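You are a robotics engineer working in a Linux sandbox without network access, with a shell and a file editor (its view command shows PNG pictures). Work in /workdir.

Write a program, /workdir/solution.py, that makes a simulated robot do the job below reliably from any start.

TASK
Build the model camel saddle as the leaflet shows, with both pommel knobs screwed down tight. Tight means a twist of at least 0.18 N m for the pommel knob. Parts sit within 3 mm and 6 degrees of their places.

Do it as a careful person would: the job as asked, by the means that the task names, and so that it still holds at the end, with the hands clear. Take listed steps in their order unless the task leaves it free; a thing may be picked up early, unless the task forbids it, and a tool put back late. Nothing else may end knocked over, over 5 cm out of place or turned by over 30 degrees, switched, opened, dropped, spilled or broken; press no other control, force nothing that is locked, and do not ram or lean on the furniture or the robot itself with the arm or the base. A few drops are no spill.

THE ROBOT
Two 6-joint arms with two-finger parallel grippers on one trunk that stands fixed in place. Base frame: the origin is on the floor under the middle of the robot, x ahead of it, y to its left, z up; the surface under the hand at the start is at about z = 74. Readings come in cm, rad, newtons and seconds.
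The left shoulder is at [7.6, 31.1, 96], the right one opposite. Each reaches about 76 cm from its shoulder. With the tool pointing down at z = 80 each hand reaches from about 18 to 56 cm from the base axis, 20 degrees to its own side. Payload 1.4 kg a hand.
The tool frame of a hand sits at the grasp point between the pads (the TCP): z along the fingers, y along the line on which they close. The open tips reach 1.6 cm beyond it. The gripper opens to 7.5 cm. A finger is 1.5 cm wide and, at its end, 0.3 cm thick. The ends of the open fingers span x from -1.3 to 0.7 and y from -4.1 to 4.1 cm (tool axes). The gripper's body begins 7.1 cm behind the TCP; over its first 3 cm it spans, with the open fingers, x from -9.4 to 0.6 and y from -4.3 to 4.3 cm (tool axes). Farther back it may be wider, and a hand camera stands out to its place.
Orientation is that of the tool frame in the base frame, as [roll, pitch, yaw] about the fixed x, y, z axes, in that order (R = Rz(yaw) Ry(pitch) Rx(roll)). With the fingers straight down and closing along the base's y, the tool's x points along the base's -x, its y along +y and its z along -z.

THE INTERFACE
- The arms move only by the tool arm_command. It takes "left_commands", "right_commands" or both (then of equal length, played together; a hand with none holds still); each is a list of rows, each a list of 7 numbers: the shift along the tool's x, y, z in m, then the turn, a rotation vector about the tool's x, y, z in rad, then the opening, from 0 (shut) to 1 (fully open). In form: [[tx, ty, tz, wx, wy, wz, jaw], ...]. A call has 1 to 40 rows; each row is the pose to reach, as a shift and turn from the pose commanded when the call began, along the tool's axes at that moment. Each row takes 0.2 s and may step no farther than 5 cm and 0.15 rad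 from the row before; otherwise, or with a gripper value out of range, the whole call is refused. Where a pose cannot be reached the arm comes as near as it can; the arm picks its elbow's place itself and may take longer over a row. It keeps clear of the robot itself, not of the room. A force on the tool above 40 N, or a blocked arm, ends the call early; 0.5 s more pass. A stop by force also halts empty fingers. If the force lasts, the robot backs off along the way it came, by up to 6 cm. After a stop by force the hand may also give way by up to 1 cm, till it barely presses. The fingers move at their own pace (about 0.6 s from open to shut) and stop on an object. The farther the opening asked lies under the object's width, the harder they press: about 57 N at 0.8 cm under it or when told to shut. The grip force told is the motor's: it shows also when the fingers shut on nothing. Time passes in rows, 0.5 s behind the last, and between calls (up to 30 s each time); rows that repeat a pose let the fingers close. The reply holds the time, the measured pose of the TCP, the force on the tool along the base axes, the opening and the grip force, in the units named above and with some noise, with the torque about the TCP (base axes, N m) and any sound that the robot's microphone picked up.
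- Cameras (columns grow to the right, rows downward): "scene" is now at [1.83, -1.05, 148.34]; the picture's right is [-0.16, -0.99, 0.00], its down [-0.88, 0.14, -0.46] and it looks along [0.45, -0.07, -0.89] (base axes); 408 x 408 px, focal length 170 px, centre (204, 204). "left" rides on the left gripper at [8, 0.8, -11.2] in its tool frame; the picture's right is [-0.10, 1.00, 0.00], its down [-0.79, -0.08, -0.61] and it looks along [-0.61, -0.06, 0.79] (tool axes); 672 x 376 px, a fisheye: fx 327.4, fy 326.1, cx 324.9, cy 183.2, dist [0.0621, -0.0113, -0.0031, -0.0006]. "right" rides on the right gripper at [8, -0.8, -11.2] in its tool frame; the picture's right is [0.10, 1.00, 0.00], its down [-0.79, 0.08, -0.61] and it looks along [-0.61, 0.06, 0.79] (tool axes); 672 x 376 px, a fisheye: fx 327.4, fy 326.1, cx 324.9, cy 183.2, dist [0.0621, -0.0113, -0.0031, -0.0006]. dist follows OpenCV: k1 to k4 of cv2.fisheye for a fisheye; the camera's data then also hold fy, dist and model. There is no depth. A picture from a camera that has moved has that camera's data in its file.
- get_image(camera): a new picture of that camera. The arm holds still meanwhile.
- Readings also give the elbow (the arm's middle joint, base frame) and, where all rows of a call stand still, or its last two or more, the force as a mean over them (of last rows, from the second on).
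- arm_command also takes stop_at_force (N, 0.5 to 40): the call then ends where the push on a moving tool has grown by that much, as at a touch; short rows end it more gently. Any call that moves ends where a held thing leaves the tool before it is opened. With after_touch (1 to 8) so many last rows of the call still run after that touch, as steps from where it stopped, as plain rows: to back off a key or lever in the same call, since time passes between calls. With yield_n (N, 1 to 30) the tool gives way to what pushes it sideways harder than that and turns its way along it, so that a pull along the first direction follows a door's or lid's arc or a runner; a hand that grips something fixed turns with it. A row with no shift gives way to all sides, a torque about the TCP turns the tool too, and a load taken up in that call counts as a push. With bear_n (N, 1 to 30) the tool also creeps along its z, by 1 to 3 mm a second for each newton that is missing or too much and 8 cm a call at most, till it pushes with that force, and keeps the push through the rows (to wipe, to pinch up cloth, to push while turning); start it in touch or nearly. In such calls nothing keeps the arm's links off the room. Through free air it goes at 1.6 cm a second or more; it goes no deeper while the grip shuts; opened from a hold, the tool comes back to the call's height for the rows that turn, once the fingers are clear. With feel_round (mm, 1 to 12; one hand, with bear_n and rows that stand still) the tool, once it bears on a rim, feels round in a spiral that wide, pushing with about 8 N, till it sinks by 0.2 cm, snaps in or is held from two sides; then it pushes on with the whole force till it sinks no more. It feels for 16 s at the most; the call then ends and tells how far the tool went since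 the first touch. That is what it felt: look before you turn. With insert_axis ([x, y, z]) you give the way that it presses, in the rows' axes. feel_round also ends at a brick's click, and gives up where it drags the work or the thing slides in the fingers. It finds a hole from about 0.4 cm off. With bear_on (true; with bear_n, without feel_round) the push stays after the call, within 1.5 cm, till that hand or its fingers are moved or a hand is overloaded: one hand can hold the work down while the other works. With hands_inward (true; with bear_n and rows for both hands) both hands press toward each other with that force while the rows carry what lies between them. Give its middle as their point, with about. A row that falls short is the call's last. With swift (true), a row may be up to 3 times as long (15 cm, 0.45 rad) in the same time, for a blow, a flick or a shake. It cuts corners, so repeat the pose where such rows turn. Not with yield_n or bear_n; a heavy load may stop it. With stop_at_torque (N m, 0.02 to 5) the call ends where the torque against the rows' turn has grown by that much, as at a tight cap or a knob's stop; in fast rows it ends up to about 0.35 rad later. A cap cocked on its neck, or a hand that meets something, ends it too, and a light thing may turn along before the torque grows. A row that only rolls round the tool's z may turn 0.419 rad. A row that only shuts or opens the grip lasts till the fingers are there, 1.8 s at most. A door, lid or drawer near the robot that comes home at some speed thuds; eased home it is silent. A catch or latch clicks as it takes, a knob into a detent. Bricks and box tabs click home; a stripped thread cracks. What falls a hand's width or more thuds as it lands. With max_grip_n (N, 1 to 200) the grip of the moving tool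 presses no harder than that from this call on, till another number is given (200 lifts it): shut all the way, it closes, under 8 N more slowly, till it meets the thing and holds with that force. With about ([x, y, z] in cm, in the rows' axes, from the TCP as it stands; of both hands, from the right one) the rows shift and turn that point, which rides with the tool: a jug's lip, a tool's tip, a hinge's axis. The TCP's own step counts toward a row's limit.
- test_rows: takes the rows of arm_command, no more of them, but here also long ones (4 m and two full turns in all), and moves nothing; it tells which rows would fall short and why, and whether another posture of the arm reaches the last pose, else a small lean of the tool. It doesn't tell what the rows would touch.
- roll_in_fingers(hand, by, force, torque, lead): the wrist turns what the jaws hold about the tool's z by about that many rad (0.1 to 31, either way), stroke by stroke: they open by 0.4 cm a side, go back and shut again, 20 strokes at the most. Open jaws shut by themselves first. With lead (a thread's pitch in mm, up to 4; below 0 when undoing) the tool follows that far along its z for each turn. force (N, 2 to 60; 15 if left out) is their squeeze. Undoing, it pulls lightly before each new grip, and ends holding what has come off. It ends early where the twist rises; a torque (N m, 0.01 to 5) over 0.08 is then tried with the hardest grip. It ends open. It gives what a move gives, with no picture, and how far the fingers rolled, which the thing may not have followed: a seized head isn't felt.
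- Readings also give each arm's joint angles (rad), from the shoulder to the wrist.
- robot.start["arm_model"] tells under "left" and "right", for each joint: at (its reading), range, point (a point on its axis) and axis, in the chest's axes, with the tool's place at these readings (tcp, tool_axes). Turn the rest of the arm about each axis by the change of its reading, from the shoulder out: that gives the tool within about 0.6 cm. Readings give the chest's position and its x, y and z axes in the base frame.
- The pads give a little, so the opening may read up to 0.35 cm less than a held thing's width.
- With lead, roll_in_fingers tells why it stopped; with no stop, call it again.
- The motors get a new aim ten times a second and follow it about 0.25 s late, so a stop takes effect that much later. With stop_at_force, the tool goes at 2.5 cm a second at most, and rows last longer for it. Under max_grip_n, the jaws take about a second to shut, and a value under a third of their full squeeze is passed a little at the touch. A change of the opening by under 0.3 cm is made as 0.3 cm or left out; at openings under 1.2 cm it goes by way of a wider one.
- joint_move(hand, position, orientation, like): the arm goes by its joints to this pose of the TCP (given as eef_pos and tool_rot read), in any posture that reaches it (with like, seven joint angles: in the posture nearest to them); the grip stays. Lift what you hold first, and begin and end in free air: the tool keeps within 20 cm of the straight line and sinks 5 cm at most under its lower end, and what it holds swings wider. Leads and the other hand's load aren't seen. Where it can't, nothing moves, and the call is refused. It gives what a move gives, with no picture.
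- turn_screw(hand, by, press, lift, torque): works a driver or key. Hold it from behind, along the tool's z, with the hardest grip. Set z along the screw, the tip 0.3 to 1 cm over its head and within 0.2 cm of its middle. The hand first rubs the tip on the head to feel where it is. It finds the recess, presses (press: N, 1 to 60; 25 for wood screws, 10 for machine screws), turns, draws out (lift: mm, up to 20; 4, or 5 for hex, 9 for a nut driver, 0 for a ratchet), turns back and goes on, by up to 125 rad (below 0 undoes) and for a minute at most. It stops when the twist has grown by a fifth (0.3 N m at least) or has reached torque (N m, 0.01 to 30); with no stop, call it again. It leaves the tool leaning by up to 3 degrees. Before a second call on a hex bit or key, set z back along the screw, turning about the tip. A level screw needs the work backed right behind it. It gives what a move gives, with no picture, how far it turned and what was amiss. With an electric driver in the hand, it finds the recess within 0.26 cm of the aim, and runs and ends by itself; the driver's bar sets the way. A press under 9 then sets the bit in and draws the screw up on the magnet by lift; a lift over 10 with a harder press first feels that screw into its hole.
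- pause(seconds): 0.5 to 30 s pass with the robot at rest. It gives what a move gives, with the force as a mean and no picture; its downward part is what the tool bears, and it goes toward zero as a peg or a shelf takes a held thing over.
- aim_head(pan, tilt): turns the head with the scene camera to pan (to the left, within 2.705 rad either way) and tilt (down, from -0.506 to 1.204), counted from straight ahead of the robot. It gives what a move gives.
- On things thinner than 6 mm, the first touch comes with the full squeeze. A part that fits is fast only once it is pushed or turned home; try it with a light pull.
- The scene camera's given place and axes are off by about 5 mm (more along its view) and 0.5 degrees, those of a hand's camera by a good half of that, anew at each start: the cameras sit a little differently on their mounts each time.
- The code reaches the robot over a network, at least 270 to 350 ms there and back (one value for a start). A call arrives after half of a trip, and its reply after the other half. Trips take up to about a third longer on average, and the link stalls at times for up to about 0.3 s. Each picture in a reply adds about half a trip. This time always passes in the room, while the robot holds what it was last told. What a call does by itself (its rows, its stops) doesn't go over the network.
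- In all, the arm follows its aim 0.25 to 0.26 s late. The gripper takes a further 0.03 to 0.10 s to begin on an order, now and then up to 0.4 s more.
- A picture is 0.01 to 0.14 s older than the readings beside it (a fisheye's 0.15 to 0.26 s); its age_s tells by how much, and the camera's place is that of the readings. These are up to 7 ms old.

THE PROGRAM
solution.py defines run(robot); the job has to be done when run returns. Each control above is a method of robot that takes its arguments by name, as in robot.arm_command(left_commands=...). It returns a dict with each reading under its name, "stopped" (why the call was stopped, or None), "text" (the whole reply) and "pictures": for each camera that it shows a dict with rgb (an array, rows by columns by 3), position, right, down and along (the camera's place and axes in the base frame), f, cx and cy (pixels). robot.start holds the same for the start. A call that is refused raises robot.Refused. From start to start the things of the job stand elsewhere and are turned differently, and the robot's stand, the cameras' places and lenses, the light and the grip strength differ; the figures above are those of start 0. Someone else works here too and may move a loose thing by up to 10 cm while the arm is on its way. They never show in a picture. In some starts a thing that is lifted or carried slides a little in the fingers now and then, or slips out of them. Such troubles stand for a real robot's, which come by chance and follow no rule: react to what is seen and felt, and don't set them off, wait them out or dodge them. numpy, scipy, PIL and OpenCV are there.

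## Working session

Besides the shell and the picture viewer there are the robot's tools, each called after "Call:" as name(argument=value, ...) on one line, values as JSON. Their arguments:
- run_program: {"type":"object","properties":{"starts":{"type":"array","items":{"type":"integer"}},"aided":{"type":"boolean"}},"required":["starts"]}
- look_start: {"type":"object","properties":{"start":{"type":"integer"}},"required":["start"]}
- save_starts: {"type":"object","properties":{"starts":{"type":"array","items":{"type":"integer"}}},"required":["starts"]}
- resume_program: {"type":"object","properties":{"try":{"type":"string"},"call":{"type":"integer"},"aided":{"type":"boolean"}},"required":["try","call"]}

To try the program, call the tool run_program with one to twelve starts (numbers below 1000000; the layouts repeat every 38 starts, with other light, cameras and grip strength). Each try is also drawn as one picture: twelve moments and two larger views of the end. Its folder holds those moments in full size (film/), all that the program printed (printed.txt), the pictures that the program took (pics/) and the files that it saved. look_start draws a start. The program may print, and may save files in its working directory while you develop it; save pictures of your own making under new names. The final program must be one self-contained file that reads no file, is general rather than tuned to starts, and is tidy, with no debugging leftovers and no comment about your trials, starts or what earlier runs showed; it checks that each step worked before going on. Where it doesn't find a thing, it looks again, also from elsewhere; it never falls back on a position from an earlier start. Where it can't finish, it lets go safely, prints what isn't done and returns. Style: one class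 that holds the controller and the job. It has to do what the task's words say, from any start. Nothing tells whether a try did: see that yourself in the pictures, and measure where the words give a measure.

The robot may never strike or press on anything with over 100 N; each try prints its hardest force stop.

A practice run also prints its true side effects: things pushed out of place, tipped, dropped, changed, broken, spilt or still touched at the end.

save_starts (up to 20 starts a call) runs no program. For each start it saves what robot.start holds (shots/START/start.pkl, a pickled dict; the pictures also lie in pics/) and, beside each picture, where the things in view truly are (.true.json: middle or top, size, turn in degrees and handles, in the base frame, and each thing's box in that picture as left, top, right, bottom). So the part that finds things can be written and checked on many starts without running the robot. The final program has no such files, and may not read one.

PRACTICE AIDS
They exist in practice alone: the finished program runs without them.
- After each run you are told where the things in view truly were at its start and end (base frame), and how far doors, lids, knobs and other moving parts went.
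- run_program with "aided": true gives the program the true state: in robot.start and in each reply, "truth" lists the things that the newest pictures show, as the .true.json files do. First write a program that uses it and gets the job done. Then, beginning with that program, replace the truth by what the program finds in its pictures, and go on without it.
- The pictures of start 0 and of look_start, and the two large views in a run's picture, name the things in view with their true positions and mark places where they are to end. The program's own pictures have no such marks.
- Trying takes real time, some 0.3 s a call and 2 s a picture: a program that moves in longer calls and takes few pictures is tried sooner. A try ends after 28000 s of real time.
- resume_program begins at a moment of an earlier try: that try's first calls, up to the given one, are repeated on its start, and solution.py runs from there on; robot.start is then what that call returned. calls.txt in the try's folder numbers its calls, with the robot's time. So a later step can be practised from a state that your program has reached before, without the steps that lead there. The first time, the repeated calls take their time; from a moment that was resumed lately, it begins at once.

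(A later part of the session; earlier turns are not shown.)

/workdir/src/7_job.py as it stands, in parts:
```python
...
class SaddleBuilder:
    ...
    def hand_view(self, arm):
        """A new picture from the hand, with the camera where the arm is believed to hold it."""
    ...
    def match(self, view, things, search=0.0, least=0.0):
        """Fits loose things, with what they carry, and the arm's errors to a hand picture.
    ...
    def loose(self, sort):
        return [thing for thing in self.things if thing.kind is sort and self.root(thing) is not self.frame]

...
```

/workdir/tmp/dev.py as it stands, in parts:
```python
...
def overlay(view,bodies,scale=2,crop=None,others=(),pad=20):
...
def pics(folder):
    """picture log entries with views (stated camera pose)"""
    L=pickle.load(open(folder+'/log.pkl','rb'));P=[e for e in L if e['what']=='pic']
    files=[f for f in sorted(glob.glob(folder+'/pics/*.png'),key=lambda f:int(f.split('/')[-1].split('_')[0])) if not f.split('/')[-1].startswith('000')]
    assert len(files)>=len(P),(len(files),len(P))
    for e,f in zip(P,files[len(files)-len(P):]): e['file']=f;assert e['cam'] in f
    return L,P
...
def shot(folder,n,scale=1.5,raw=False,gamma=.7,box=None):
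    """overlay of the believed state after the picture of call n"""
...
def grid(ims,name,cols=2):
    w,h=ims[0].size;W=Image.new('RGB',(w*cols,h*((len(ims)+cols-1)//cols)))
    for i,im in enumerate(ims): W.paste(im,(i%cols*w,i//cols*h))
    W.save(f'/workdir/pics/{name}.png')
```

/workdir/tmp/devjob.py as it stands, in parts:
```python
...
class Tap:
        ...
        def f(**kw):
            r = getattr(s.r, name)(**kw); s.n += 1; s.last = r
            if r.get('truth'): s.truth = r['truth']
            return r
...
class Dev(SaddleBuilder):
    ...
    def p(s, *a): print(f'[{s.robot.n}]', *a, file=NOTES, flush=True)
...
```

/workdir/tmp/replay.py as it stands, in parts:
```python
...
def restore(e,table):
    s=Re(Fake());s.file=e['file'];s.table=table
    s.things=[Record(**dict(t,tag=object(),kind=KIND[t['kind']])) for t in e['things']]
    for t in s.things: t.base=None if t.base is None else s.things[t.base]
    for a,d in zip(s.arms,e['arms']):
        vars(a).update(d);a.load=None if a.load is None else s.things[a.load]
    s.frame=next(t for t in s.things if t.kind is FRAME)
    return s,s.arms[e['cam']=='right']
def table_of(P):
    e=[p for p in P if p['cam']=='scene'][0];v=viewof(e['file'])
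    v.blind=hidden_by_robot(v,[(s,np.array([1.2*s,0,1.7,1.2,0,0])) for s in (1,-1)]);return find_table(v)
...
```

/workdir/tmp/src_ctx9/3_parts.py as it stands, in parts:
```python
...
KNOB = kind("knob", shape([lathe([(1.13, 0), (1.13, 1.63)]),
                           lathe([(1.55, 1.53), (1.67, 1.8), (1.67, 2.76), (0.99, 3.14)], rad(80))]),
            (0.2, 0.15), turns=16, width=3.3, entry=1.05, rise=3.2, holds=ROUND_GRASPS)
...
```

Call:
run_program(starts=[495,499,501,502,503,504,506,507,508,509,514,522], aided=true)

```text
start 495: the program ran to its end; ended at 2103 s after 1090 calls; force stops 0; side effects: none; picture: runs/033_start495/film.png
truly, at the start (base frame, cm): saddle frame middle [31.5, 4.6, 75.2], turned -169.0 degrees; saddle arch middle [48.8, 35.7, 83.3], turned -79.0 degrees; side lattice middle [43.1, -20.1, 78.7], turned -94.0 degrees; pommel collar middle [49.6, 8.1, 75.5], turned 131.0 degrees; saddle arch middle [50.0, 29.4, 83.3], turned -79.0 degrees; side lattice middle [49.1, -20.6, 78.7], turned -94.0 degrees; pommel collar middle [29.4, 19.9, 75.5], turned 116.0 degrees; saddle seat middle [28.2, -22.5, 75.3], turned 110.0 degrees; pommel knob middle [47.5, -42.7, 75.5], turned -19.0 degrees; pommel knob middle [48.9, -33.1, 75.5], turned 100.0 degrees; arch rack middle [49.4, 32.6, 75.3], turned -79.0 degrees; lattice rack middle [46.1, -20.4, 75.3], turned -94.0 degrees; leaflet middle [72.6, 2.7, 87.3], turned -90.0 degrees
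truly, at the end (base frame, cm): saddle frame middle [29.0, 3.1, 75.2], turned -89.0 degrees; saddle arch middle [28.9, 11.9, 83.2], turned 90.0 degrees; side lattice middle [35.0, 3.2, 78.6], turned -89.0 degrees; pommel collar middle [29.2, -5.6, 88.9], turned 69.0 degrees; saddle arch middle [29.2, -5.7, 83.2], turned -89.0 degrees; side lattice middle [23.0, 3.0, 78.6], turned -89.0 degrees; pommel collar middle [28.8, 11.9, 88.9], turned 28.0 degrees; saddle seat middle [29.0, 3.1, 87.5], turned 91.0 degrees; pommel knob middle [28.9, 11.9, 91.9], turned -7.0 degrees; pommel knob middle [29.2, -5.7, 91.9], turned -109.0 degrees
The saddle is built and both knobs are tight.

start 499: the program ran to its end; ended at 2214 s after 1125 calls; force stops 0; side effects: none; picture: runs/033_start499/film.png
truly, at the start (base frame, cm): saddle frame middle [57.9, -3.3, 75.2], turned 56.0 degrees; saddle arch middle [77.2, 13.1, 83.3], turned -137.0 degrees; side lattice middle [39.1, -25.6, 78.7], turned -159.0 degrees; pommel collar middle [41.4, 4.5, 75.5], turned 102.0 degrees; saddle arch middle [72.5, 8.7, 83.3], turned -137.0 degrees; side lattice middle [41.3, -31.2, 78.7], turned -159.0 degrees; pommel collar middle [48.6, 20.3, 75.5], turned 137.0 degrees; saddle seat middle [25.0, -23.0, 75.3], turned 30.0 degrees; pommel knob middle [33.6, -3.6, 75.5], turned 21.0 degrees; pommel knob middle [28.4, -36.8, 75.5], turned -81.0 degrees; lattice rack middle [40.2, -28.4, 75.3], turned -159.0 degrees
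truly, at the end (base frame, cm): saddle frame middle [37.1, -6.0, 75.2], turned -32.0 degrees; saddle arch middle [44.5, -10.7, 83.1], turned 148.0 degrees; side lattice middle [33.9, -11.1, 78.6], turned 148.0 degrees; pommel collar middle [44.5, -10.7, 88.9], turned 161.0 degrees; saddle arch middle [29.6, -1.3, 83.2], turned 148.0 degrees; side lattice middle [40.2, -0.9, 78.6], turned 148.0 degrees; pommel collar middle [29.6, -1.4, 88.9], turned 133.0 degrees; saddle seat middle [37.1, -6.0, 87.5], turned 148.0 degrees; pommel knob middle [29.6, -1.3, 91.9], turned 115.0 degrees; pommel knob middle [44.5, -10.7, 91.9], turned 50.0 degrees; clay pot middle [40.3, -64.4, 78.6], turned -135.0 degrees; lattice rack middle [40.2, -28.4, 75.3], turned -159.0 degrees
The saddle is built and both knobs are tight.

start 501: the program ran to its end; ended at 1912 s after 937 calls; force stops 0; side effects: none; picture: runs/033_start501/film.png
truly, at the start (base frame, cm): saddle frame middle [38.4, 21.0, 75.2], turned 0.0 degrees; saddle arch middle [41.7, 41.8, 83.3], turned -99.0 degrees; side lattice middle [41.7, -6.0, 78.7], turned -99.0 degrees; pommel collar middle [21.4, 23.5, 75.5], turned -38.0 degrees; saddle arch middle [40.8, 35.5, 83.3], turned -99.0 degrees; side lattice middle [47.6, -7.0, 78.7], turned -99.0 degrees; pommel collar middle [22.4, 42.5, 75.5], turned -48.0 degrees; saddle seat middle [23.7, -12.2, 75.3], turned -76.0 degrees; pommel knob middle [48.8, -22.0, 75.5], turned -75.0 degrees; arch rack middle [41.3, 38.7, 75.3], turned -99.0 degrees; leaflet middle [71.5, 24.4, 87.3], turned -90.0 degrees; lattice rack middle [44.7, -6.5, 75.3], turned -99.0 degrees
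truly, at the end (base frame, cm): saddle frame middle [36.0, 9.8, 75.2], turned -136.0 degrees; saddle arch middle [42.2, 16.0, 83.2], turned -136.0 degrees; side lattice middle [31.7, 14.1, 78.6], turned -135.0 degrees; pommel collar middle [29.6, 3.7, 88.9], turned -39.0 degrees; saddle arch middle [29.7, 3.7, 83.1], turned 44.0 degrees; side lattice middle [40.2, 5.6, 78.6], turned -135.0 degrees; pommel collar middle [42.2, 16.0, 88.9], turned 108.0 degrees; saddle seat middle [36.0, 9.9, 87.5], turned -136.0 degrees; pommel knob middle [29.7, 3.7, 91.9], turned 61.0 degrees; pommel knob middle [42.2, 16.0, 91.9], turned -175.0 degrees; arch rack middle [41.3, 38.7, 75.3], turned -99.0 degrees
The saddle is built and both knobs are tight.

start 502: the program ran to its end; ended at 1924 s after 967 calls; force stops 0; side effects: none; picture: runs/033_start502/film.png
truly, at the start (base frame, cm): saddle frame middle [39.6, 2.9, 75.2], turned 158.0 degrees; saddle arch middle [47.0, 31.0, 83.3], turned -73.0 degrees; side lattice middle [42.2, -27.2, 78.7], turned -99.0 degrees; pommel collar middle [18.8, 17.9, 75.5], turned 37.0 degrees; saddle arch middle [48.9, 24.9, 83.3], turned -73.0 degrees; side lattice middle [48.1, -28.2, 78.7], turned -99.0 degrees; pommel collar middle [33.8, 27.1, 75.5], turned 60.0 degrees; saddle seat middle [29.9, -24.0, 75.3], turned 118.0 degrees; pommel knob middle [58.0, -32.2, 75.5], turned -157.0 degrees; pommel knob middle [52.4, -43.4, 75.5], turned 22.0 degrees; arch rack middle [47.9, 27.9, 75.3], turned -73.0 degrees; lattice rack middle [45.1, -27.7, 75.3], turned -99.0 degrees; leaflet middle [69.3, -4.2, 87.3], turned -90.0 degrees
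truly, at the end (base frame, cm): saddle frame middle [33.6, 2.3, 75.2], turned 70.0 degrees; saddle arch middle [36.5, 10.6, 83.2], turned 70.0 degrees; side lattice middle [27.9, 4.3, 78.6], turned -110.0 degrees; pommel collar middle [30.6, -5.9, 88.9], turned 107.0 degrees; saddle arch middle [30.6, -5.9, 83.2], turned -110.0 degrees; side lattice middle [39.3, 0.3, 78.6], turned -110.0 degrees; pommel collar middle [36.5, 10.6, 88.9], turned 130.0 degrees; saddle seat middle [33.6, 2.4, 87.5], turned -110.0 degrees; pommel knob middle [36.5, 10.6, 91.9], turned 169.0 degrees; pommel knob middle [30.6, -5.9, 91.9], turned 92.0 degrees
trouble: the seat is not where it was
The saddle is built and both knobs are tight.

start 503: the program ran to its end; ended at 2151 s after 1086 calls; force stops 0; side effects: none; picture: runs/033_start503/film.png
truly, at the start (base frame, cm): saddle frame middle [47.7, 18.3, 75.2], turned -167.0 degrees; saddle arch middle [48.1, 46.6, 83.3], turned -105.0 degrees; side lattice middle [56.4, -8.0, 78.7], turned -107.0 degrees; pommel collar middle [34.3, 46.5, 75.5], turned 165.0 degrees; saddle arch middle [46.4, 40.4, 83.3], turned -105.0 degrees; side lattice middle [62.1, -9.7, 78.7], turned -107.0 degrees; pommel collar middle [31.4, 38.2, 75.5], turned 5.0 degrees; saddle seat middle [40.8, -25.5, 75.3], turned -114.0 degrees; pommel knob middle [51.5, -23.5, 75.5], turned 30.0 degrees; pommel knob middle [45.2, 4.0, 75.5], turned -9.0 degrees; arch rack middle [47.2, 43.5, 75.3], turned -105.0 degrees
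truly, at the end (base frame, cm): saddle frame middle [34.1, 11.5, 75.2], turned 83.0 degrees; saddle arch middle [35.0, 20.2, 83.2], turned 83.0 degrees; side lattice middle [28.1, 12.2, 78.6], turned -97.0 degrees; saddle arch middle [33.0, 2.8, 83.2], turned 83.0 degrees; side lattice middle [40.0, 10.8, 78.6], turned -97.0 degrees; pommel collar middle [35.0, 20.2, 88.9], turned -115.0 degrees; saddle seat middle [34.0, 11.5, 87.5], turned -97.0 degrees; pommel knob middle [33.0, 2.8, 91.9], turned 8.0 degrees; pommel knob middle [35.0, 20.2, 91.9], turned 21.0 degrees; arch rack middle [47.2, 43.5, 75.3], turned -105.0 degrees
The saddle is built and both knobs are tight.

start 504: the program ran to its end; ended at 1455 s after 709 calls; force stops 0; side effects: none; picture: runs/033_start504/film.png
truly, at the start (base frame, cm): saddle frame middle [33.7, -2.3, 75.2], turned -173.0 degrees; saddle arch middle [45.1, 20.4, 83.3], turned -66.0 degrees; side lattice middle [53.0, -19.7, 78.7], turned -97.0 degrees; pommel collar middle [37.5, 34.4, 75.5], turned -153.0 degrees; saddle arch middle [47.7, 14.5, 83.3], turned -66.0 degrees; side lattice middle [58.9, -20.4, 78.7], turned -97.0 degrees; pommel collar middle [23.7, 16.3, 75.5], turned 58.0 degrees; saddle seat middle [37.6, -23.5, 75.3], turned -29.0 degrees; pommel knob middle [38.8, -35.6, 75.5], turned 38.0 degrees; pommel knob middle [65.6, -40.5, 75.5], turned 77.0 degrees; arch rack middle [46.4, 17.5, 75.3], turned -66.0 degrees; lattice rack middle [56.0, -20.0, 75.3], turned -97.0 degrees; leaflet middle [76.0, 6.0, 87.3], turned -88.0 degrees
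truly, at the end (base frame, cm): saddle frame middle [29.0, -0.2, 75.2], turned 89.0 degrees; saddle arch middle [29.2, 8.7, 83.2], turned -91.0 degrees; side lattice middle [35.1, -0.3, 78.6], turned -91.0 degrees; pommel collar middle [28.8, -9.0, 88.9], turned 141.0 degrees; saddle arch middle [28.8, -9.0, 83.2], turned -92.0 degrees; side lattice middle [23.0, 0.0, 78.6], turned 89.0 degrees; pommel collar middle [29.1, 8.7, 88.9], turned -99.0 degrees; saddle seat middle [29.0, -0.1, 87.5], turned 89.0 degrees; pommel knob middle [28.8, -9.0, 91.9], turned -156.0 degrees; pommel knob middle [65.6, -40.5, 75.5], turned 77.0 degrees
trouble: the frame is not where it was
trouble: the knob is not where it was
trouble: the knob is not where it was
trouble: the knob is not where it was
trouble: the knob is not where it was
trouble: the knob is not where it was
trouble: the knob is not where it was
trouble: the knob is not where it was
trouble: the knob is not where it was
trouble: the knob is not where it was
not done: fit the knob

start 506: the program ran to its end; ended at 1939 s after 929 calls; force stops 0; side effects: none; picture: runs/033_start506/film.png
truly, at the start (base frame, cm): saddle frame middle [42.8, 18.1, 75.2], turned -178.0 degrees; saddle arch middle [49.7, 43.0, 83.3], turned -97.0 degrees; side lattice middle [38.5, -18.9, 78.7], turned -94.0 degrees; pommel collar middle [23.7, 20.3, 75.5], turned 2.0 degrees; saddle arch middle [49.0, 36.6, 83.3], turned -97.0 degrees; side lattice middle [44.5, -19.4, 78.7], turned -94.0 degrees; pommel collar middle [24.2, 27.2, 75.5], turned 151.0 degrees; saddle seat middle [48.0, 1.3, 75.3], turned -7.0 degrees; pommel knob middle [54.1, -15.4, 75.5], turned -95.0 degrees; pommel knob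 middle [64.6, -22.7, 75.5], turned -157.0 degrees; arch rack middle [49.4, 39.8, 75.3], turned -97.0 degrees; lattice rack middle [41.5, -19.1, 75.3], turned -94.0 degrees
truly, at the end (base frame, cm): saddle frame middle [29.6, 3.5, 75.2], turned 88.0 degrees; saddle arch middle [29.3, -5.3, 83.2], turned 88.0 degrees; side lattice middle [23.6, 3.6, 78.6], turned -92.0 degrees; pommel collar middle [29.8, 12.3, 88.9], turned -151.0 degrees; saddle arch middle [29.8, 12.3, 83.2], turned -92.0 degrees; side lattice middle [35.6, 3.3, 78.6], turned -92.0 degrees; pommel collar middle [29.3, -5.3, 88.9], turned 173.0 degrees; saddle seat middle [29.5, 3.5, 87.5], turned 88.0 degrees; pommel knob middle [29.3, -5.3, 91.9], turned 143.0 degrees; pommel knob middle [29.8, 12.3, 91.9], turned 38.0 degrees; arch rack middle [49.3, 39.8, 75.3], turned -97.0 degrees
The saddle is built and both knobs are tight.

start 507: the program ran to its end; ended at 1865 s after 899 calls; force stops 0; side effects: none; picture: runs/033_start507/film.png
truly, at the start (base frame, cm): saddle frame middle [36.5, -0.5, 75.2], turned -44.0 degrees; saddle arch middle [29.4, 37.7, 83.3], turned -43.0 degrees; side lattice middle [67.5, -6.0, 78.7], turned -26.0 degrees; pommel collar middle [41.4, 27.5, 75.5], turned 174.0 degrees; saddle arch middle [34.1, 33.3, 83.3], turned -43.0 degrees; side lattice middle [70.1, -0.6, 78.7], turned -26.0 degrees; pommel collar middle [38.8, 21.7, 75.5], turned -32.0 degrees; saddle seat middle [60.0, -14.4, 75.3], turned -44.0 degrees; pommel knob middle [42.4, -18.0, 75.5], turned 111.0 degrees; pommel knob middle [50.2, 15.3, 75.5], turned -165.0 degrees; arch rack middle [31.8, 35.5, 75.3], turned -43.0 degrees; leaflet middle [61.6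, 39.5, 87.3], turned -49.0 degrees
truly, at the end (base frame, cm): saddle frame middle [35.8, 5.5, 75.2], turned -92.0 degrees; saddle arch middle [35.6, -3.3, 83.2], turned -92.0 degrees; side lattice middle [41.8, 5.3, 78.6], turned -91.0 degrees; pommel collar middle [36.1, 14.2, 88.9], turned 84.0 degrees; saddle arch middle [36.1, 14.3, 83.2], turned -92.0 degrees; side lattice middle [29.8, 5.7, 78.6], turned -92.0 degrees; saddle seat middle [35.9, 5.4, 87.5], turned 89.0 degrees; pommel knob middle [35.6, -3.3, 91.9], turned -132.0 degrees; pommel knob middle [36.1, 14.3, 91.9], turned -140.0 degrees; clay pot middle [34.6, 72.8, 78.6], turned -45.0 degrees; arch rack middle [31.8, 35.5, 75.3], turned -43.0 degrees
trouble: the seat is not where it was
The saddle is built and both knobs are tight.

start 508: the program ran to its end; ended at 2015 s after 972 calls; force stops 0; side effects: none; picture: runs/033_start508/film.png
truly, at the start (base frame, cm): saddle frame middle [41.3, 14.8, 75.2], turned -106.0 degrees; saddle arch middle [35.5, 41.8, 83.3], turned -81.0 degrees; side lattice middle [33.7, -12.1, 78.7], turned -103.0 degrees; pommel collar middle [48.5, 38.2, 75.5], turned 128.0 degrees; saddle arch middle [36.5, 35.5, 83.3], turned -81.0 degrees; side lattice middle [39.5, -13.4, 78.7], turned -103.0 degrees; pommel collar middle [24.9, 21.3, 75.5], turned -16.0 degrees; saddle seat middle [21.1, 2.5, 75.3], turned -86.0 degrees; pommel knob middle [39.0, -29.7, 75.5], turned 85.0 degrees; pommel knob middle [65.9, -15.1, 75.5], turned -20.0 degrees; lattice rack middle [36.6, -12.7, 75.3], turned -103.0 degrees; arch rack middle [36.0, 38.6, 75.3], turned -81.0 degrees; leaflet middle [67.7, 22.6, 87.3], turned -92.0 degrees
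truly, at the end (base frame, cm): saddle frame middle [40.0, 14.8, 75.2], turned -114.0 degrees; saddle arch middle [43.5, 22.8, 83.2], turned -114.0 degrees; side lattice middle [45.5, 12.3, 78.6], turned -114.0 degrees; pommel collar middle [36.4, 6.8, 88.9], turned 142.0 degrees; saddle arch middle [36.5, 6.8, 83.2], turned 66.0 degrees; side lattice middle [34.5, 17.2, 78.6], turned -114.0 degrees; pommel collar middle [43.5, 22.8, 88.9], turned 118.0 degrees; saddle seat middle [40.0, 14.8, 87.5], turned 66.0 degrees; pommel knob middle [36.5, 6.8, 91.9], turned -89.0 degrees; pommel knob middle [43.5, 22.8, 91.9], turned -166.0 degrees; arch rack middle [36.0, 38.6, 75.3], turned -81.0 degrees
trouble: the collar is not where it was
The saddle is built and both knobs are tight.

start 509: the program ran to its end; ended at 2068 s after 982 calls; force stops 0; side effects: none; picture: runs/033_start509/film.png
truly, at the start (base frame, cm): saddle frame middle [35.0, 9.3, 75.2], turned 8.0 degrees; saddle arch middle [37.0, 33.1, 83.3], turned -71.0 degrees; side lattice middle [43.1, -16.2, 78.7], turned -97.0 degrees; pommel collar middle [53.3, 23.4, 75.5], turned -122.0 degrees; saddle arch middle [39.2, 27.1, 83.3], turned -71.0 degrees; side lattice middle [49.0, -16.9, 78.7], turned -97.0 degrees; pommel collar middle [20.7, 26.5, 75.5], turned -32.0 degrees; saddle seat middle [35.5, -21.2, 75.3], turned -88.0 degrees; pommel knob middle [29.5, -38.6, 75.5], turned 16.0 degrees; pommel knob middle [22.7, -3.7, 75.5], turned 176.0 degrees; arch rack middle [38.1, 30.1, 75.3], turned -71.0 degrees; lattice rack middle [46.0, -16.5, 75.3], turned -97.0 degrees; leaflet middle [70.6, 4.9, 87.3], turned -90.0 degrees
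truly, at the end (base frame, cm): saddle frame middle [33.6, 14.3, 75.2], turned -14.0 degrees; saddle arch middle [25.0, 16.4, 83.2], turned 165.0 degrees; side lattice middle [32.1, 8.5, 78.6], turned 166.0 degrees; pommel collar middle [25.0, 16.4, 88.9], turned 90.0 degrees; saddle arch middle [42.1, 12.1, 83.2], turned -15.0 degrees; side lattice middle [35.1, 20.1, 78.6], turned 166.0 degrees; pommel collar middle [42.1, 12.0, 88.9], turned 140.0 degrees; saddle seat middle [33.6, 14.3, 87.5], turned 166.0 degrees; pommel knob middle [25.0, 16.4, 91.9], turned 130.0 degrees; pommel knob middle [42.1, 12.1, 91.9], turned -106.0 degrees; arch rack middle [38.1, 30.2, 75.3], turned -71.0 degrees
trouble: the frame is not where it was
trouble: the frame is not where it was
The saddle is built and both knobs are tight.

start 514: the program ran to its end; ended at 1960 s after 965 calls; force stops 0; side effects: none; picture: runs/033_start514/film.png
truly, at the start (base frame, cm): saddle frame middle [44.2, 11.9, 75.2], turned -90.0 degrees; saddle arch middle [49.7, 41.7, 83.3], turned -63.0 degrees; side lattice middle [47.9, -14.9, 78.7], turned -85.0 degrees; pommel collar middle [38.3, 27.6, 75.5], turned 115.0 degrees; saddle arch middle [52.6, 35.9, 83.3], turned -63.0 degrees; side lattice middle [53.9, -14.4, 78.7], turned -85.0 degrees; pommel collar middle [28.3, 10.4, 75.5], turned 50.0 degrees; saddle seat middle [27.9, -9.5, 75.3], turned -98.0 degrees; pommel knob middle [56.3, -31.2, 75.5], turned 159.0 degrees; pommel knob middle [58.1, -2.8, 75.5], turned 39.0 degrees; arch rack middle [51.2, 38.8, 75.3], turned -63.0 degrees; lattice rack middle [50.9, -14.7, 75.3], turned -85.0 degrees
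truly, at the end (base frame, cm): saddle frame middle [29.0, -9.0, 75.2], turned -92.0 degrees; saddle arch middle [29.3, -0.3, 83.2], turned 88.0 degrees; side lattice middle [35.0, -9.3, 78.6], turned -92.0 degrees; pommel collar middle [29.3, -0.3, 88.9], turned 25.0 degrees; saddle arch middle [28.8, -17.8, 83.2], turned -92.0 degrees; side lattice middle [23.0, -8.9, 78.6], turned 88.0 degrees; pommel collar middle [28.8, -17.8, 88.9], turned 117.0 degrees; saddle seat middle [29.1, -9.1, 87.5], turned -92.0 degrees; pommel knob middle [29.3, -0.3, 91.9], turned -141.0 degrees; pommel knob middle [28.8, -17.8, 91.9], turned 116.0 degrees
The saddle is built and both knobs are tight.

start 522: the program ran to its end; ended at 1844 s after 938 calls; force stops 0; side effects: none; picture: runs/033_start522/film.png
truly, at the start (base frame, cm): saddle frame middle [48.6, 20.2, 75.2], turned 27.0 degrees; saddle arch middle [51.5, 46.5, 83.3], turned -102.0 degrees; side lattice middle [52.1, -8.6, 78.7], turned -57.0 degrees; pommel collar middle [51.0, 54.7, 75.5], turned -146.0 degrees; saddle arch middle [50.2, 40.2, 83.3], turned -102.0 degrees; side lattice middle [57.2, -5.3, 78.7], turned -57.0 degrees; pommel collar middle [25.6, 27.4, 75.5], turned 176.0 degrees; saddle seat middle [40.5, -9.4, 75.3], turned -86.0 degrees; pommel knob middle [32.8, -15.4, 75.5], turned 50.0 degrees; pommel knob middle [41.2, -28.5, 75.5], turned 36.0 degrees; arch rack middle [50.8, 43.3, 75.3], turned -102.0 degrees
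truly, at the end (base frame, cm): saddle frame middle [36.4, 21.0, 75.2], turned 44.0 degrees; saddle arch middle [30.0, 14.9, 83.2], turned -137.0 degrees; side lattice middle [40.5, 16.7, 78.6], turned 44.0 degrees; pommel collar middle [42.7, 27.1, 88.9], turned 124.0 degrees; saddle arch middle [42.8, 27.1, 83.1], turned -136.0 degrees; side lattice middle [32.3, 25.4, 78.6], turned 44.0 degrees; pommel collar middle [30.0, 14.9, 88.9], turned 174.0 degrees; saddle seat middle [36.4, 21.0, 87.5], turned 44.0 degrees; pommel knob middle [42.8, 27.1, 91.9], turned 98.0 degrees; pommel knob middle [30.0, 14.9, 91.9], turned -141.0 degrees; arch rack middle [50.8, 43.3, 75.3], turned -102.0 degrees
The saddle is built and both knobs are tight.
```

```bash
cd /workdir; grep -n "PICK\|TROUBLE\|found" runs/033_start504/notes.txt | cut -c1-170 | tail -32; echo; awk -F'[][]' '$2>=655 && $2<=675' runs/033_start504/notes.txt | cut -c1-200
```

```text
104:[169] PICK l arch [45. 21.] at [0. 0.] pitch 0 yaw 180 cost 0.2
135:[211] PICK l arch [48. 15.] at [0. 0.] pitch 15 yaw 180 cost 0.4
166:[250] PICK r seat [ 38. -23.] at [ 3. -0.] pitch 0 yaw 180 cost 0.7
198:[295] PICK l collar [24. 16.] at [0. 0.] pitch 0 yaw 68 cost 0.9
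231:[343] PICK l collar [37. 34.] at [0. 0.] pitch 15 yaw 0 cost 1.3
262:[384] PICK r knob [ 40. -35.] at [0. 0.] pitch 0 yaw -23 cost -0.0
331:[638] PICK r knob [ 67. -40.] at [0. 0.] pitch 30 yaw 0 cost 1.7
334:[642] TROUBLE look:1153 < approach:1456 < reach_round:1492 < pick:1507 < pick:2057 < fetch:1898
337:[647] found knob [ 67.  -41.2] right moved 1.2 err 1.6
339:[647] PICK r knob [ 67. -41.] at [0. 0.] pitch 45 yaw -23 cost 1.7
342:[650] TROUBLE look:1153 < approach:1456 < reach_round:1492 < pick:1507 < pick:2057 < fetch:1898
345:[655] found knob [ 67.  -40.1] right moved 1.2 err 1.5
347:[655] PICK r knob [ 67. -40.] at [0. 0.] pitch 45 yaw -23 cost 1.8
350:[658] TROUBLE look:1153 < approach:1456 < reach_round:1492 < pick:1507 < pick:2057 < fetch:1898
353:[663] found knob [ 66.6 -40. ] right moved 0.4 err 1.2
355:[663] PICK r knob [ 67. -40.] at [0. 0.] pitch 45 yaw -23 cost 1.8
358:[666] TROUBLE look:1153 < approach:1456 < reach_round:1492 < pick:1507 < pick:2057 < fetch:1898
361:[671] found knob [ 66.8 -40.2] right moved 0.2 err 1.2
363:[671] PICK r knob [ 67. -40.] at [0. 0.] pitch 45 yaw -23 cost 2.9
366:[674] TROUBLE look:1153 < approach:1456 < reach_round:1492 < pick:1507 < pick:2057 < fetch:1898
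369:[679] found knob [ 66.7 -40.6] right moved 0.4 err 1.1
371:[679] PICK r knob [ 67. -41.] at [0. 0.] pitch 45 yaw -23 cost 1.8
374:[682] TROUBLE look:1153 < approach:1456 < reach_round:1492 < pick:1507 < pick:2057 < fetch:1898
377:[687] found knob [ 66.4 -40.1] right moved 0.5 err 0.9
379:[687] PICK r knob [ 66. -40.] at [0. 0.] pitch 45 yaw -23 cost 1.8
382:[690] TROUBLE look:1153 < approach:1456 < reach_round:1492 < pick:1507 < pick:2057 < fetch:1898
385:[695] found knob [ 66.6 -40.5] right moved 0.3 err 1.0
387:[695] PICK r knob [ 67. -40.] at [0. 0.] pitch 45 yaw -23 cost 2.5
390:[698] TROUBLE look:1153 < approach:1456 < reach_round:1492 < pick:1507 < pick:2057 < fetch:1898
393:[703] found knob [ 66.6 -40.2] right moved 0.2 err 1.0
395:[703] PICK r knob [ 67. -40.] at [0. 0.] pitch 45 yaw -23 cost 3.4
398:[706] TROUBLE look:1153 < approach:1456 < reach_round:1492 < pick:1507 < pick:2057 < fetch:1898

[655]   match r cam [ 0.1  0.1  0.2  0.1 -0.1  0.4] frame:0.80/0.78n287d0.3 rchrack:0.93/0.92n67d0.2 icerack:0.91/0.90n142d0.2 0.2s
[655] found knob [ 67.  -40.1] right moved 1.2 err 1.5
[655] surveyed
[655] PICK r knob [ 67. -40.] at [0. 0.] pitch 45 yaw -23 cost 1.8
[658]   match r cam [ 0.  0.  0. -0.  0.  0.] knob!!:0.39/0.33n42d0.0 0.3s
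[658]   match r cam [ 0.  0.  0. -0.  0.  0.] knob!!:0.39/0.33n42d0.0 0.1s
[658] TROUBLE look:1153 < approach:1456 < reach_round:1492 < pick:1507 < pick:2057 < fetch:1898
[660]   match r cam [ 0.  0.  0. -0.  0.  0.]  0.1s
[663]   match r cam [ 0.   0.1  0.1  0.  -0.   0.1] frame:0.78/0.74n152d0.1 rchrack:0.93/0.92n82d0.1 icerack:0.79/0.67n142d0.2 0.1s
[663] found knob [ 66.6 -40. ] right moved 0.4 err 1.2
[663] surveyed
[663] PICK r knob [ 67. -40.] at [0. 0.] pitch 45 yaw -23 cost 1.8
[666]   match r cam [ 0.  0. -0.  0.  0. -0.] knob!!:0.37/0.29n41d0.0 0.3s
[666]   match r cam [ 0.  0. -0.  0.  0. -0.] knob!!:0.37/0.29n41d0.0 0.1s
[666] TROUBLE look:1153 < approach:1456 < reach_round:1492 < pick:1507 < pick:2057 < fetch:1898
[668]   match r cam [ 0.  0. -0.  0.  0. -0.]  0.0s
[671]   match r cam [0.  0.  0.  0.2 0.  0.1] frame:0.73/0.72n45d0.1 rchrack:0.94/0.92n62d0.0 icerack:0.87/0.85n166d0.1 0.1s
[671] found knob [ 66.8 -40.2] right moved 0.2 err 1.2
[671] surveyed
[671] PICK r knob [ 67. -40.] at [0. 0.] pitch 45 yaw -23 cost 2.9
[674]   match r cam [ 0.  0.  0.  0. -0. -0.] knob!!:0.39/0.36n50d0.0 0.3s
[674]   match r cam [ 0.  0.  0.  0. -0. -0.] knob!!:0.39/0.36n50d0.0 0.1s
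[674] TROUBLE look:1153 < approach:1456 < reach_round:1492 < pick:1507 < pick:2057 < fetch:1898
```

```bash
cd /workdir && python3 - <<'E'
exec(open('tmp/dev.py').read())
d='runs/033_start504'
grid([shot(d,658,1),shot(d,658,1,raw=True),shot(d,674,1),shot(d,663,1)],'a504')
E
cat src/5_fit.py; sed -n 1,146p src/4_cam.py
```

```text
def freedom(*sigmas):
    """Columns that span a body's possible shifts and turns, in its own axes, one sigma each."""
    return np.diag(sigmas)[:, np.array(sigmas) > 0]


def adjoint(T):
    """Carries a small shift and turn from the axes of T to the axes that T is given in."""
    R, p = T[:3, :3], T[:3, 3]
    return np.block([[R, np.cross(p, R.T).T], [np.zeros((3, 3)), R]])


def fit_edges(view, movers, camera, others=(), reaches=(8, 4, 2), start=0.0):
    """Moves bodies and camera till the bodies' edges lie on those in the picture.

    A mover is (shape, pose, span). A span, like `camera`, turns the common state (one sigma a unit)
    into a shift and turn in the body's own axes. Returns the state, its covariance, the poses,
    and for each mover the amount of edge in view and the amount found, by direction.
    """
    spans = [mover[2] for mover in movers] + [camera]
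    origins = [mover[1] for mover in movers] + [view.T]
    state = np.zeros(camera.shape[1]) + start
    view = Record(**vars(view))

    def placed():
        return [T @ twist(span @ state) for T, span in zip(origins, spans)]

    for reach in reaches:
        *poses, view.T = placed()
        bodies = [(mover[0], T) for mover, T in zip(movers, poses)]
        found = {}
        for i, (form, T) in enumerate(bodies):
            edges = visible_edges(view, form, T, bodies[:i] + bodies[i + 1:] + list(others))
            if len(edges.P):
                found[i] = (edges, *edge_candidates(view, edges, reach))
        for width in np.geomspace(reach * 0.6, max(reach * 0.25, 0.7), 4):
            *poses, view.T = placed()
            H, g = np.eye(len(state)), -state
            hits, amounts = np.zeros((2, len(movers), 2, 2))
            for i, (edges, place, strength) in found.items():
                to_camera = inv(view.T) @ poses[i]
                X = apply(to_camera, edges.P)
                pixels = project(view, X)
                slope = ((project(view, X + 0.01 * np.eye(3)[:, None]) - pixels) * edges.normal).sum(-1).T * 100
                miss = place - ((pixels - edges.pixels) * edges.normal).sum(1, keepdims=True)
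                belief = strength * np.exp(-0.5 * (miss / width) ** 2)
                weight = belief / (belief.sum(1, keepdims=True) + 0.15) * edges.weight[:, None] / (2 * width) ** 2
                own = slope @ to_camera[:3, :3]
                J = np.c_[own, np.cross(edges.P, own)] @ spans[i] - np.c_[slope, np.cross(X, slope)] @ camera
                H += J.T @ (J * weight.sum(1, keepdims=True))
                g = g + J.T @ (weight * miss).sum(1)
                facing = edges.normal * np.sqrt(edges.weight)[:, None]
                amounts[i] = facing.T @ facing
                miss /= np.maximum(0.06 * view.focal[0] / norm(X, axis=1, keepdims=True), 1)
                hits[i] = facing.T @ (facing * (strength * np.exp(-0.5 * miss ** 2)).max(1, keepdims=True))
            state += np.linalg.solve(H, g)
    *poses, eye = placed()
    return Record(state=state, spread=inv(H), cost=state @ state, poses=poses, camera=eye, hits=hits, amounts=amounts,
                  **vars(tally(hits, amounts)))


def tally(hits, amounts):
    """The amount of edge in view and the share of it that was found, in all and in the worst direction."""
    hits, amounts = hits.sum(0), amounts.sum(0) + 1e-6 * np.eye(2)
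    return Record(amount=amounts.trace(), share=hits.trace() / amounts.trace(),
                  worst=np.linalg.eigvals(inv(amounts) @ hits).real.min())


def grade_of(fit):
    return fit.share + fit.worst - fit.cost / 120


def fit_one(view, form, T, span, others=(), reaches=(8, 4, 2)):
    """Fits one body while the camera stays."""
    return fit_edges(view, [(form, T, span)], 0 * span, others, reaches)


def scan_edges(view, bodies, shifts, blur, others=()):
    """For each shift of the bodies, how well their outline runs along steps of brightness in the picture."""
    seen = [visible_edges(view, *body, bodies[:i] + bodies[i + 1:] + list(others), most=60)
            for i, body in enumerate(bodies)]
    points = np.vstack([apply(T, edges.P) for (_, T), edges in zip(bodies, seen)])
    normal, sign, weight = (np.concatenate([getattr(edges, name) for edges in seen])
                            for name in ("normal", "sign", "weight"))
    if not weight.any():
        return np.zeros(len(shifts))
    grey = cv2.GaussianBlur(np.log(view.colours @ GREY + 25), (0, 0), blur)
    slopes = np.dstack(np.gradient(grey)[::-1]) * 2.5 * np.hypot(blur, 0.8)
    pixels = project(view, apply(inv(view.T), points + shifts[:, None]))
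    step = (lookup(slopes, pixels) * normal).sum(-1)
    step = np.where(sign > 0, step, 0.6 * np.abs(step))
    return np.where(usable(view, pixels), step / (np.abs(step) + 0.25), 0.15) @ weight / weight.sum()


def search_edges(view, bodies, main, span, turns=(0.0,), others=(), keep=3):
    """The likeliest motions of the bodies within a shift of `span` and the turns about the main one."""
    middle = bodies[main][1][:3, 3]
    per_pixel = norm(view.T[:3, 3] - middle) / view.focal[0]
    step = max(span / 10, 1.2 * per_pixel)
    line = np.arange(-int(span / step), int(span / step) + 1) * step
    shifts = np.array(list(product(line, line))) @ axes_across(UP + unit(view.T[:3, 3] - middle))
    spins = [pose(middle, rz(angle)) @ pose(-middle) for angle in turns]
    scores = np.array([scan_edges(view, [(form, spin @ T) for form, T in bodies], shifts, 0.6 * step / per_pixel, others)
                       for spin in spins])
    best = []
    for _ in range(keep):
        i, j = np.unravel_index(scores.argmax(), scores.shape)
        best.append(pose(shifts[j]) @ spins[i])
        scores[max(i - 1, 0):i + 2, norm(shifts - shifts[j], axis=1) < 2.5 * step] = -np.inf
    return best


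def state_for(view, mover, camera, motion):
    """The smallest state that shows the mover as if it had made the motion."""
    _, T, span = mover
    relative = span - adjoint(inv(T) @ view.T) @ camera
    across = axes_across(apply(inv(T), view.T[:3, 3]))
    rows = np.block([[across, np.zeros((2, 3))], [np.zeros(3), T[2, :3]]])
    return np.linalg.pinv(rows @ relative) @ rows @ untwist(inv(T) @ motion @ T)
# ---------------------------------------------------------------- pictures

GREY = np.float32([0.1, 0.25, 0.65])


def make_view(picture):
    """A picture with its lens and its stated camera pose."""
    axes = np.array([picture["right"], picture["down"], picture["along"]], float).T
    rgb = np.ascontiguousarray(picture["rgb"])
    focal = np.array([picture["f"], picture.get("fy", picture["f"])], float)
    bend = np.array(picture["dist"], float) if picture.get("model") == "fisheye" else None
    return Record(rgb=rgb, colours=rgb.astype(np.float32), focal=focal, bend=bend,
                  centre=np.array([picture["cx"], picture["cy"]], float), size=np.array(rgb.shape[1::-1]),
                  T=pose(picture["position"], Rotation.from_matrix(axes).as_matrix()), blind=None, table=None)


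def bent(angle, k):
    a2 = angle * angle
    return angle * (1 + a2 * (k[0] + a2 * (k[1] + a2 * (k[2] + a2 * k[3]))))


def project(view, points):
    """Pixels of points given in the camera's axes."""
    if view.bend is None:
        return points[..., :2] / np.maximum(points[..., 2:], 1e-3) * view.focal + view.centre
    r = np.maximum(norm(points[..., :2], axis=-1, keepdims=True), 1e-9)
    angle = np.minimum(np.arctan2(r, points[..., 2:]), 1.3)
    return points[..., :2] / r * bent(angle, view.bend) * view.focal + view.centre


def rays_of(view, pixels):
    """Unit rays, in the camera's axes, through the pixels."""
    xy = (np.asarray(pixels, float) - view.centre) / view.focal
    if view.bend is None:
        return unit(np.concatenate([xy, np.ones_like(xy[..., :1])], -1))
    r = np.maximum(norm(xy, axis=-1, keepdims=True), 1e-9)
    table = np.linspace(0, 1.3, 400)
    angle = np.interp(r, bent(table, view.bend), table)
    return np.concatenate([xy / r * np.sin(angle), np.cos(angle)], -1)


def usable(view, pixels, border=3):
    inside = ((pixels > border) & (pixels < view.size - 1 - border)).all(-1)
    if view.blind is not None:
        at = np.clip(np.rint(pixels), 0, view.size - 1).astype(int)
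        inside &= ~view.blind[at[..., 1], at[..., 0]]
    return inside


def over_table(view, points, margin=0.0):
    """Which of the points have the table behind them."""
    eye = view.T[:3, 3]
    ends = eye + (points - eye) * (TABLE - eye[2]) / np.minimum(points[:, 2:] - eye[2], -0.1)
    return depth_in(view.table, ends) > margin if view.table else True


def lookup(image, pixels):
    count = pixels.size // 2
    grid = np.resize(pixels.astype(np.float32), (count // 512 + 1, 512, 2))
    values = cv2.remap(image, grid, None, cv2.INTER_LINEAR, borderMode=cv2.BORDER_REPLICATE)
    return values.reshape(-1, *image.shape[2:])[:count].reshape(pixels.shape[:-1] + image.shape[2:])


def visible_edges(view, form, T, others=(), most=500):
    """The edge points of a shape that the view shows.

    The normals point away from the shape or onto a top face; `sign` is 1 where that side has to be the brighter one.
    """
    eye = view.T[:3, 3]
    to_eye = unit(apply(inv(T), eye) - form.P)
    f1, f2 = (form.N1 * to_eye).sum(1), (form.N2 * to_eye).sum(1)
    outline = (f1 > 0) != (f2 > 0)
    index = np.flatnonzero(outline | (form.kind > 0) & (f1 > 0.08) & (f2 > 0.08) | (form.kind == 2) & (f1 > 0.08))
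    to_camera = inv(view.T) @ T
    pixels = project(view, apply(to_camera, form.P[index]))
    index = index[usable(view, pixels)]
    index = index[np.linspace(0, len(index), min(len(index), 2 * most), endpoint=False).astype(int)]
    out = unit(np.cross(form.along[index], to_eye[index]))
    out *= np.sign((out * (form.N1[index] + form.N2[index])).sum(1, keepdims=True) + 1e-9)
    N1, N2 = form.N1[index], form.N2[index]
    lit = (form.kind[index] == 2) | ~outline[index] & (np.maximum(N1[:, 2], N2[:, 2]) > 0.9)
    out[lit] = -np.where(N1[:, 2:] > 0.9, N2, N1)[lit]
    bodies = [(form, T), *others]
    lifted = form.P[index] + 0.03 * unit(N1 + N2) + 0.03 * out * outline[index, None]
    hit = first_hit(eye, apply(T, lifted), bodies)
    seen = hit > 0.998
    index, out, lit, hit = index[seen], out[seen], lit[seen], hit[seen]
    P = form.P[index]
    sign = (lit | outline[index] & np.isinf(hit) & form.dark & over_table(view, apply(T, P))).astype(float)
    pixels = project(view, apply(to_camera, P))
    step = (project(view, apply(to_camera, P + 0.01 * form.along[index])) - pixels) * 100
    normal = unit(step[:, ::-1] * [1, -1])
    side = ((project(view, apply(to_camera, P + 0.01 * out)) - pixels) * normal).sum(1, keepdims=True)
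    weight = np.clip(norm(step, axis=1) * form.length[index] / 4, 0, 1)
    weight *= np.where(sign > 0, 1.0, np.where(outline[index], 0.6, 0.4))
    return Record(index=index, P=P, pixels=pixels, normal=normal * np.sign(side + 1e-12), sign=sign, weight=weight)


def edge_candidates(view, edges, reach):
    """Up to four steps of colour along each edge point's normal: their offsets and strengths (0 to 1)."""
    offsets = np.arange(-reach - 1.5, reach + 2)
    across = edges.normal[:, None, None] * offsets[None, :, None, None]
    along = (edges.normal[:, ::-1] * [1, -1])[:, None, None] * np.array([-1.5, 0, 1.5])[None, None, :, None]
    profile = lookup(view.colours, edges.pixels[:, None, None] + across + along).mean(2)
    change = np.diff(profile, axis=1)
    steep = norm(change, axis=2)
    steep *= (edges.sign[:, None] == 0) | (change @ GREY > 0)
    levels = np.log(profile + 25)
    contrast = norm(levels[:, 3:] - levels[:, :-3], axis=2) / np.sqrt(3)
    left, mid, right = steep[:, :-2], steep[:, 1:-1], steep[:, 2:]
    peak = np.where((mid >= left) & (mid > right), contrast, 0)
    place = offsets[1:-2] + 0.5 + 0.5 * (right - left) / np.maximum(2 * mid - left - right, 1e-6)
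    best = np.argsort(-peak, axis=1)[:, :4]
    place, peak = np.take_along_axis(place, best, 1), np.take_along_axis(peak, best, 1)
    place[peak == 0] = 0
    peak *= usable(view, edges.pixels[:, None] + edges.normal[:, None] * place[..., None])
    return place, peak ** 2 / (peak ** 2 + 0.12 ** 2)


def covered(view, pieces, margin):
    """The pixels that show one of the (solid, pose in the camera's axes) or lie within the margin of one."""
    mask = np.zeros(view.rgb.shape[:2], np.uint8)
    for piece, T in pieces:
        points = apply(T, np.vstack([np.linspace(a, b, 6) for a, b, *_ in piece.edges]))
        points = points[points[:, 2] > 0.5]
        if len(points):
            cv2.fillConvexPoly(mask, cv2.convexHull(np.int32(project(view, points) + 0.5)), 1)
    return cv2.dilate(mask, np.ones((2 * margin + 1,) * 2, np.uint8)) > 0


def hidden_by_hand(view, mount, width):
    """The pixels of a hand camera that the fingers and the palm cover."""
    back = inv(mount)
    pieces = [(piece, back @ T) for piece in FINGER.solids for T in finger_poses(width)]
    pieces += [(box([-4, 0, -7.9], [11.2, width + 3.6, 1.4]), back), (box([-4, 0, -9.2], [10, 7, 2.8]), back)]
    return covered(view, pieces, 3)


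def hidden_by_robot(view, arms):
    """The pixels of the scene camera that the beam and the (side, joints) arms cover."""
    pieces = [(piece, np.eye(4)) for piece in BEAM.solids]
    for side, joints in arms:
        spine = np.vstack([shoulder_of(side), links_of(side, joints)[0]])
        pieces += [(rod(a, b, 5), np.eye(4)) for a, b in zip(spine, spine[1:])]
        pieces += [(piece, tool_of(side, joints)) for piece in HAND_BODY + FINGER.solids]
    return covered(view, [(piece, inv(view.T) @ T) for piece, T in pieces], 2)
```

View /workdir/pics/a504.png

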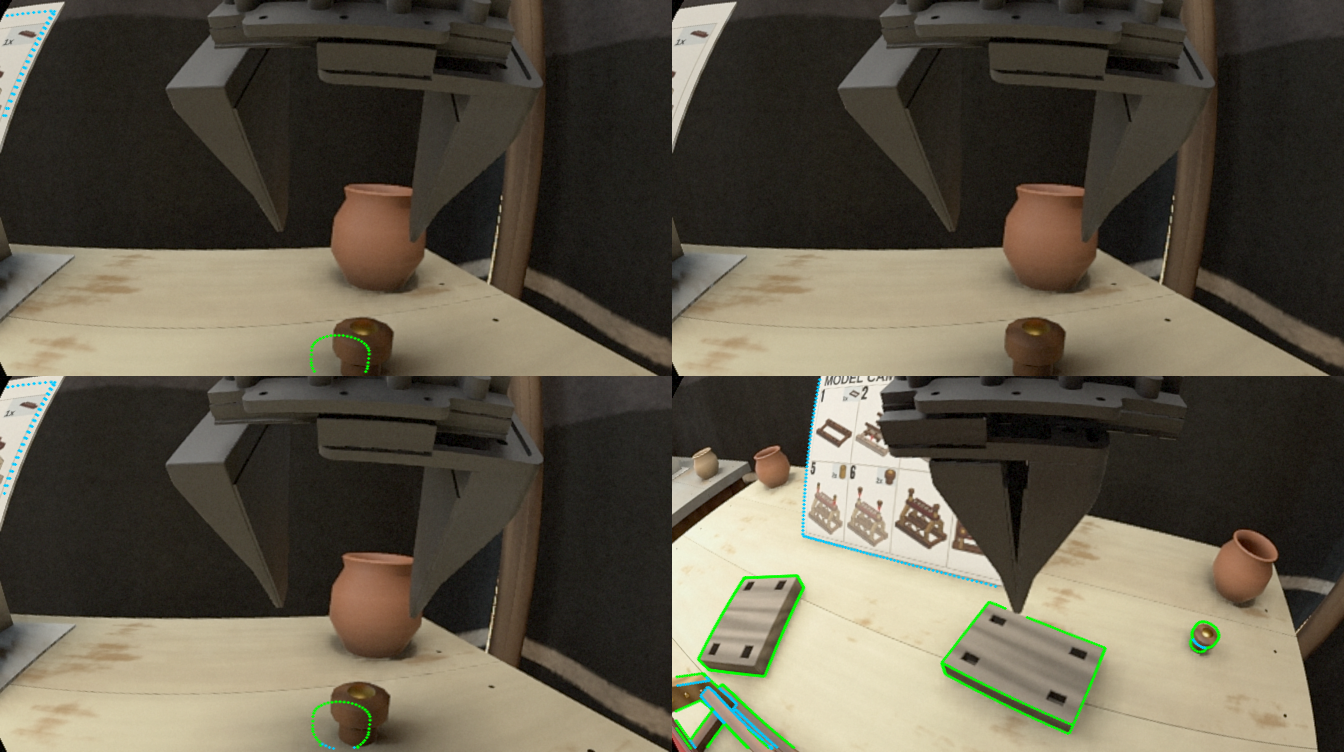

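```bash
cd /workdir && cat > tmp/k504.py <<'E'
exec(open('tmp/replay.py').read().split("if __name__")[0])
d='runs/033_start504'
L,P=pics(d);tab=table_of(P);ims=[]
for n in (642,658,674,690):
    e=[p for p in P if p['n']==n][0]
    s,arm=restore(e,tab);v=s.hand_view(arm);t=s.loose(KNOB)[0]
    s.match(v,[t],2.5);f=s.last_fit
    print(n,f.share,f.worst,f.state,(f.poses[0]-t.T)[:3,3],v.T[:3,3],t.T[:3,3],[x['centre'] for x in e['truth'] if 'knob' in x['name']])
    v.T=f.camera;v.rgb=(255*(v.rgb/255.)**.6).astype(np.uint8)
    ims.append(overlay(v,[(KNOB.form,f.poses[0])],4,crop=(440,440)))
grid(ims,'a504',4)
E
python3 tmp/k504.py
```

```text
642 0.415270318497304 0.35513949269624284 [ 1.35  1.01 -0.18 -0.52  0.45  0.24  1.45 -1.7   0.  ] [ 0.43 -0.51  0.  ] [ 51.87 -40.76  91.21] [ 66.91 -39.97  74.  ] [[28.8, -9.0, 91.9], [65.6, -40.5, 75.5]]
658 0.3946886216431594 0.3319742219918056 [ 0.57  0.33  0.11 -0.28  0.13  0.21  1.02 -1.5   0.  ] [ 1.02 -1.5   0.  ] [ 51.58 -34.61  88.01] [ 67.   -40.06  74.  ] [[28.8, -9.0, 91.9], [65.6, -40.5, 75.5]]
674 0.3935891120375643 0.3620593260114659 [ 0.86  0.35  0.42 -0.26  0.19  0.19  1.04 -1.36  0.  ] [ 1.04 -1.36  0.  ] [ 51.19 -34.58  87.81] [ 66.75 -40.19  74.  ] [[28.8, -9.0, 91.9], [65.6, -40.5, 75.5]]
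690 0.39650913042145786 0.32455348629632097 [ 0.48  0.22 -0.18 -0.23  0.17  0.19  1.62 -1.42  0.  ] [ 1.62 -1.42  0.  ] [ 51.26 -34.59  87.97] [ 66.44 -40.13  74.  ] [[28.8, -9.0, 91.9], [65.6, -40.5, 75.5]]
```

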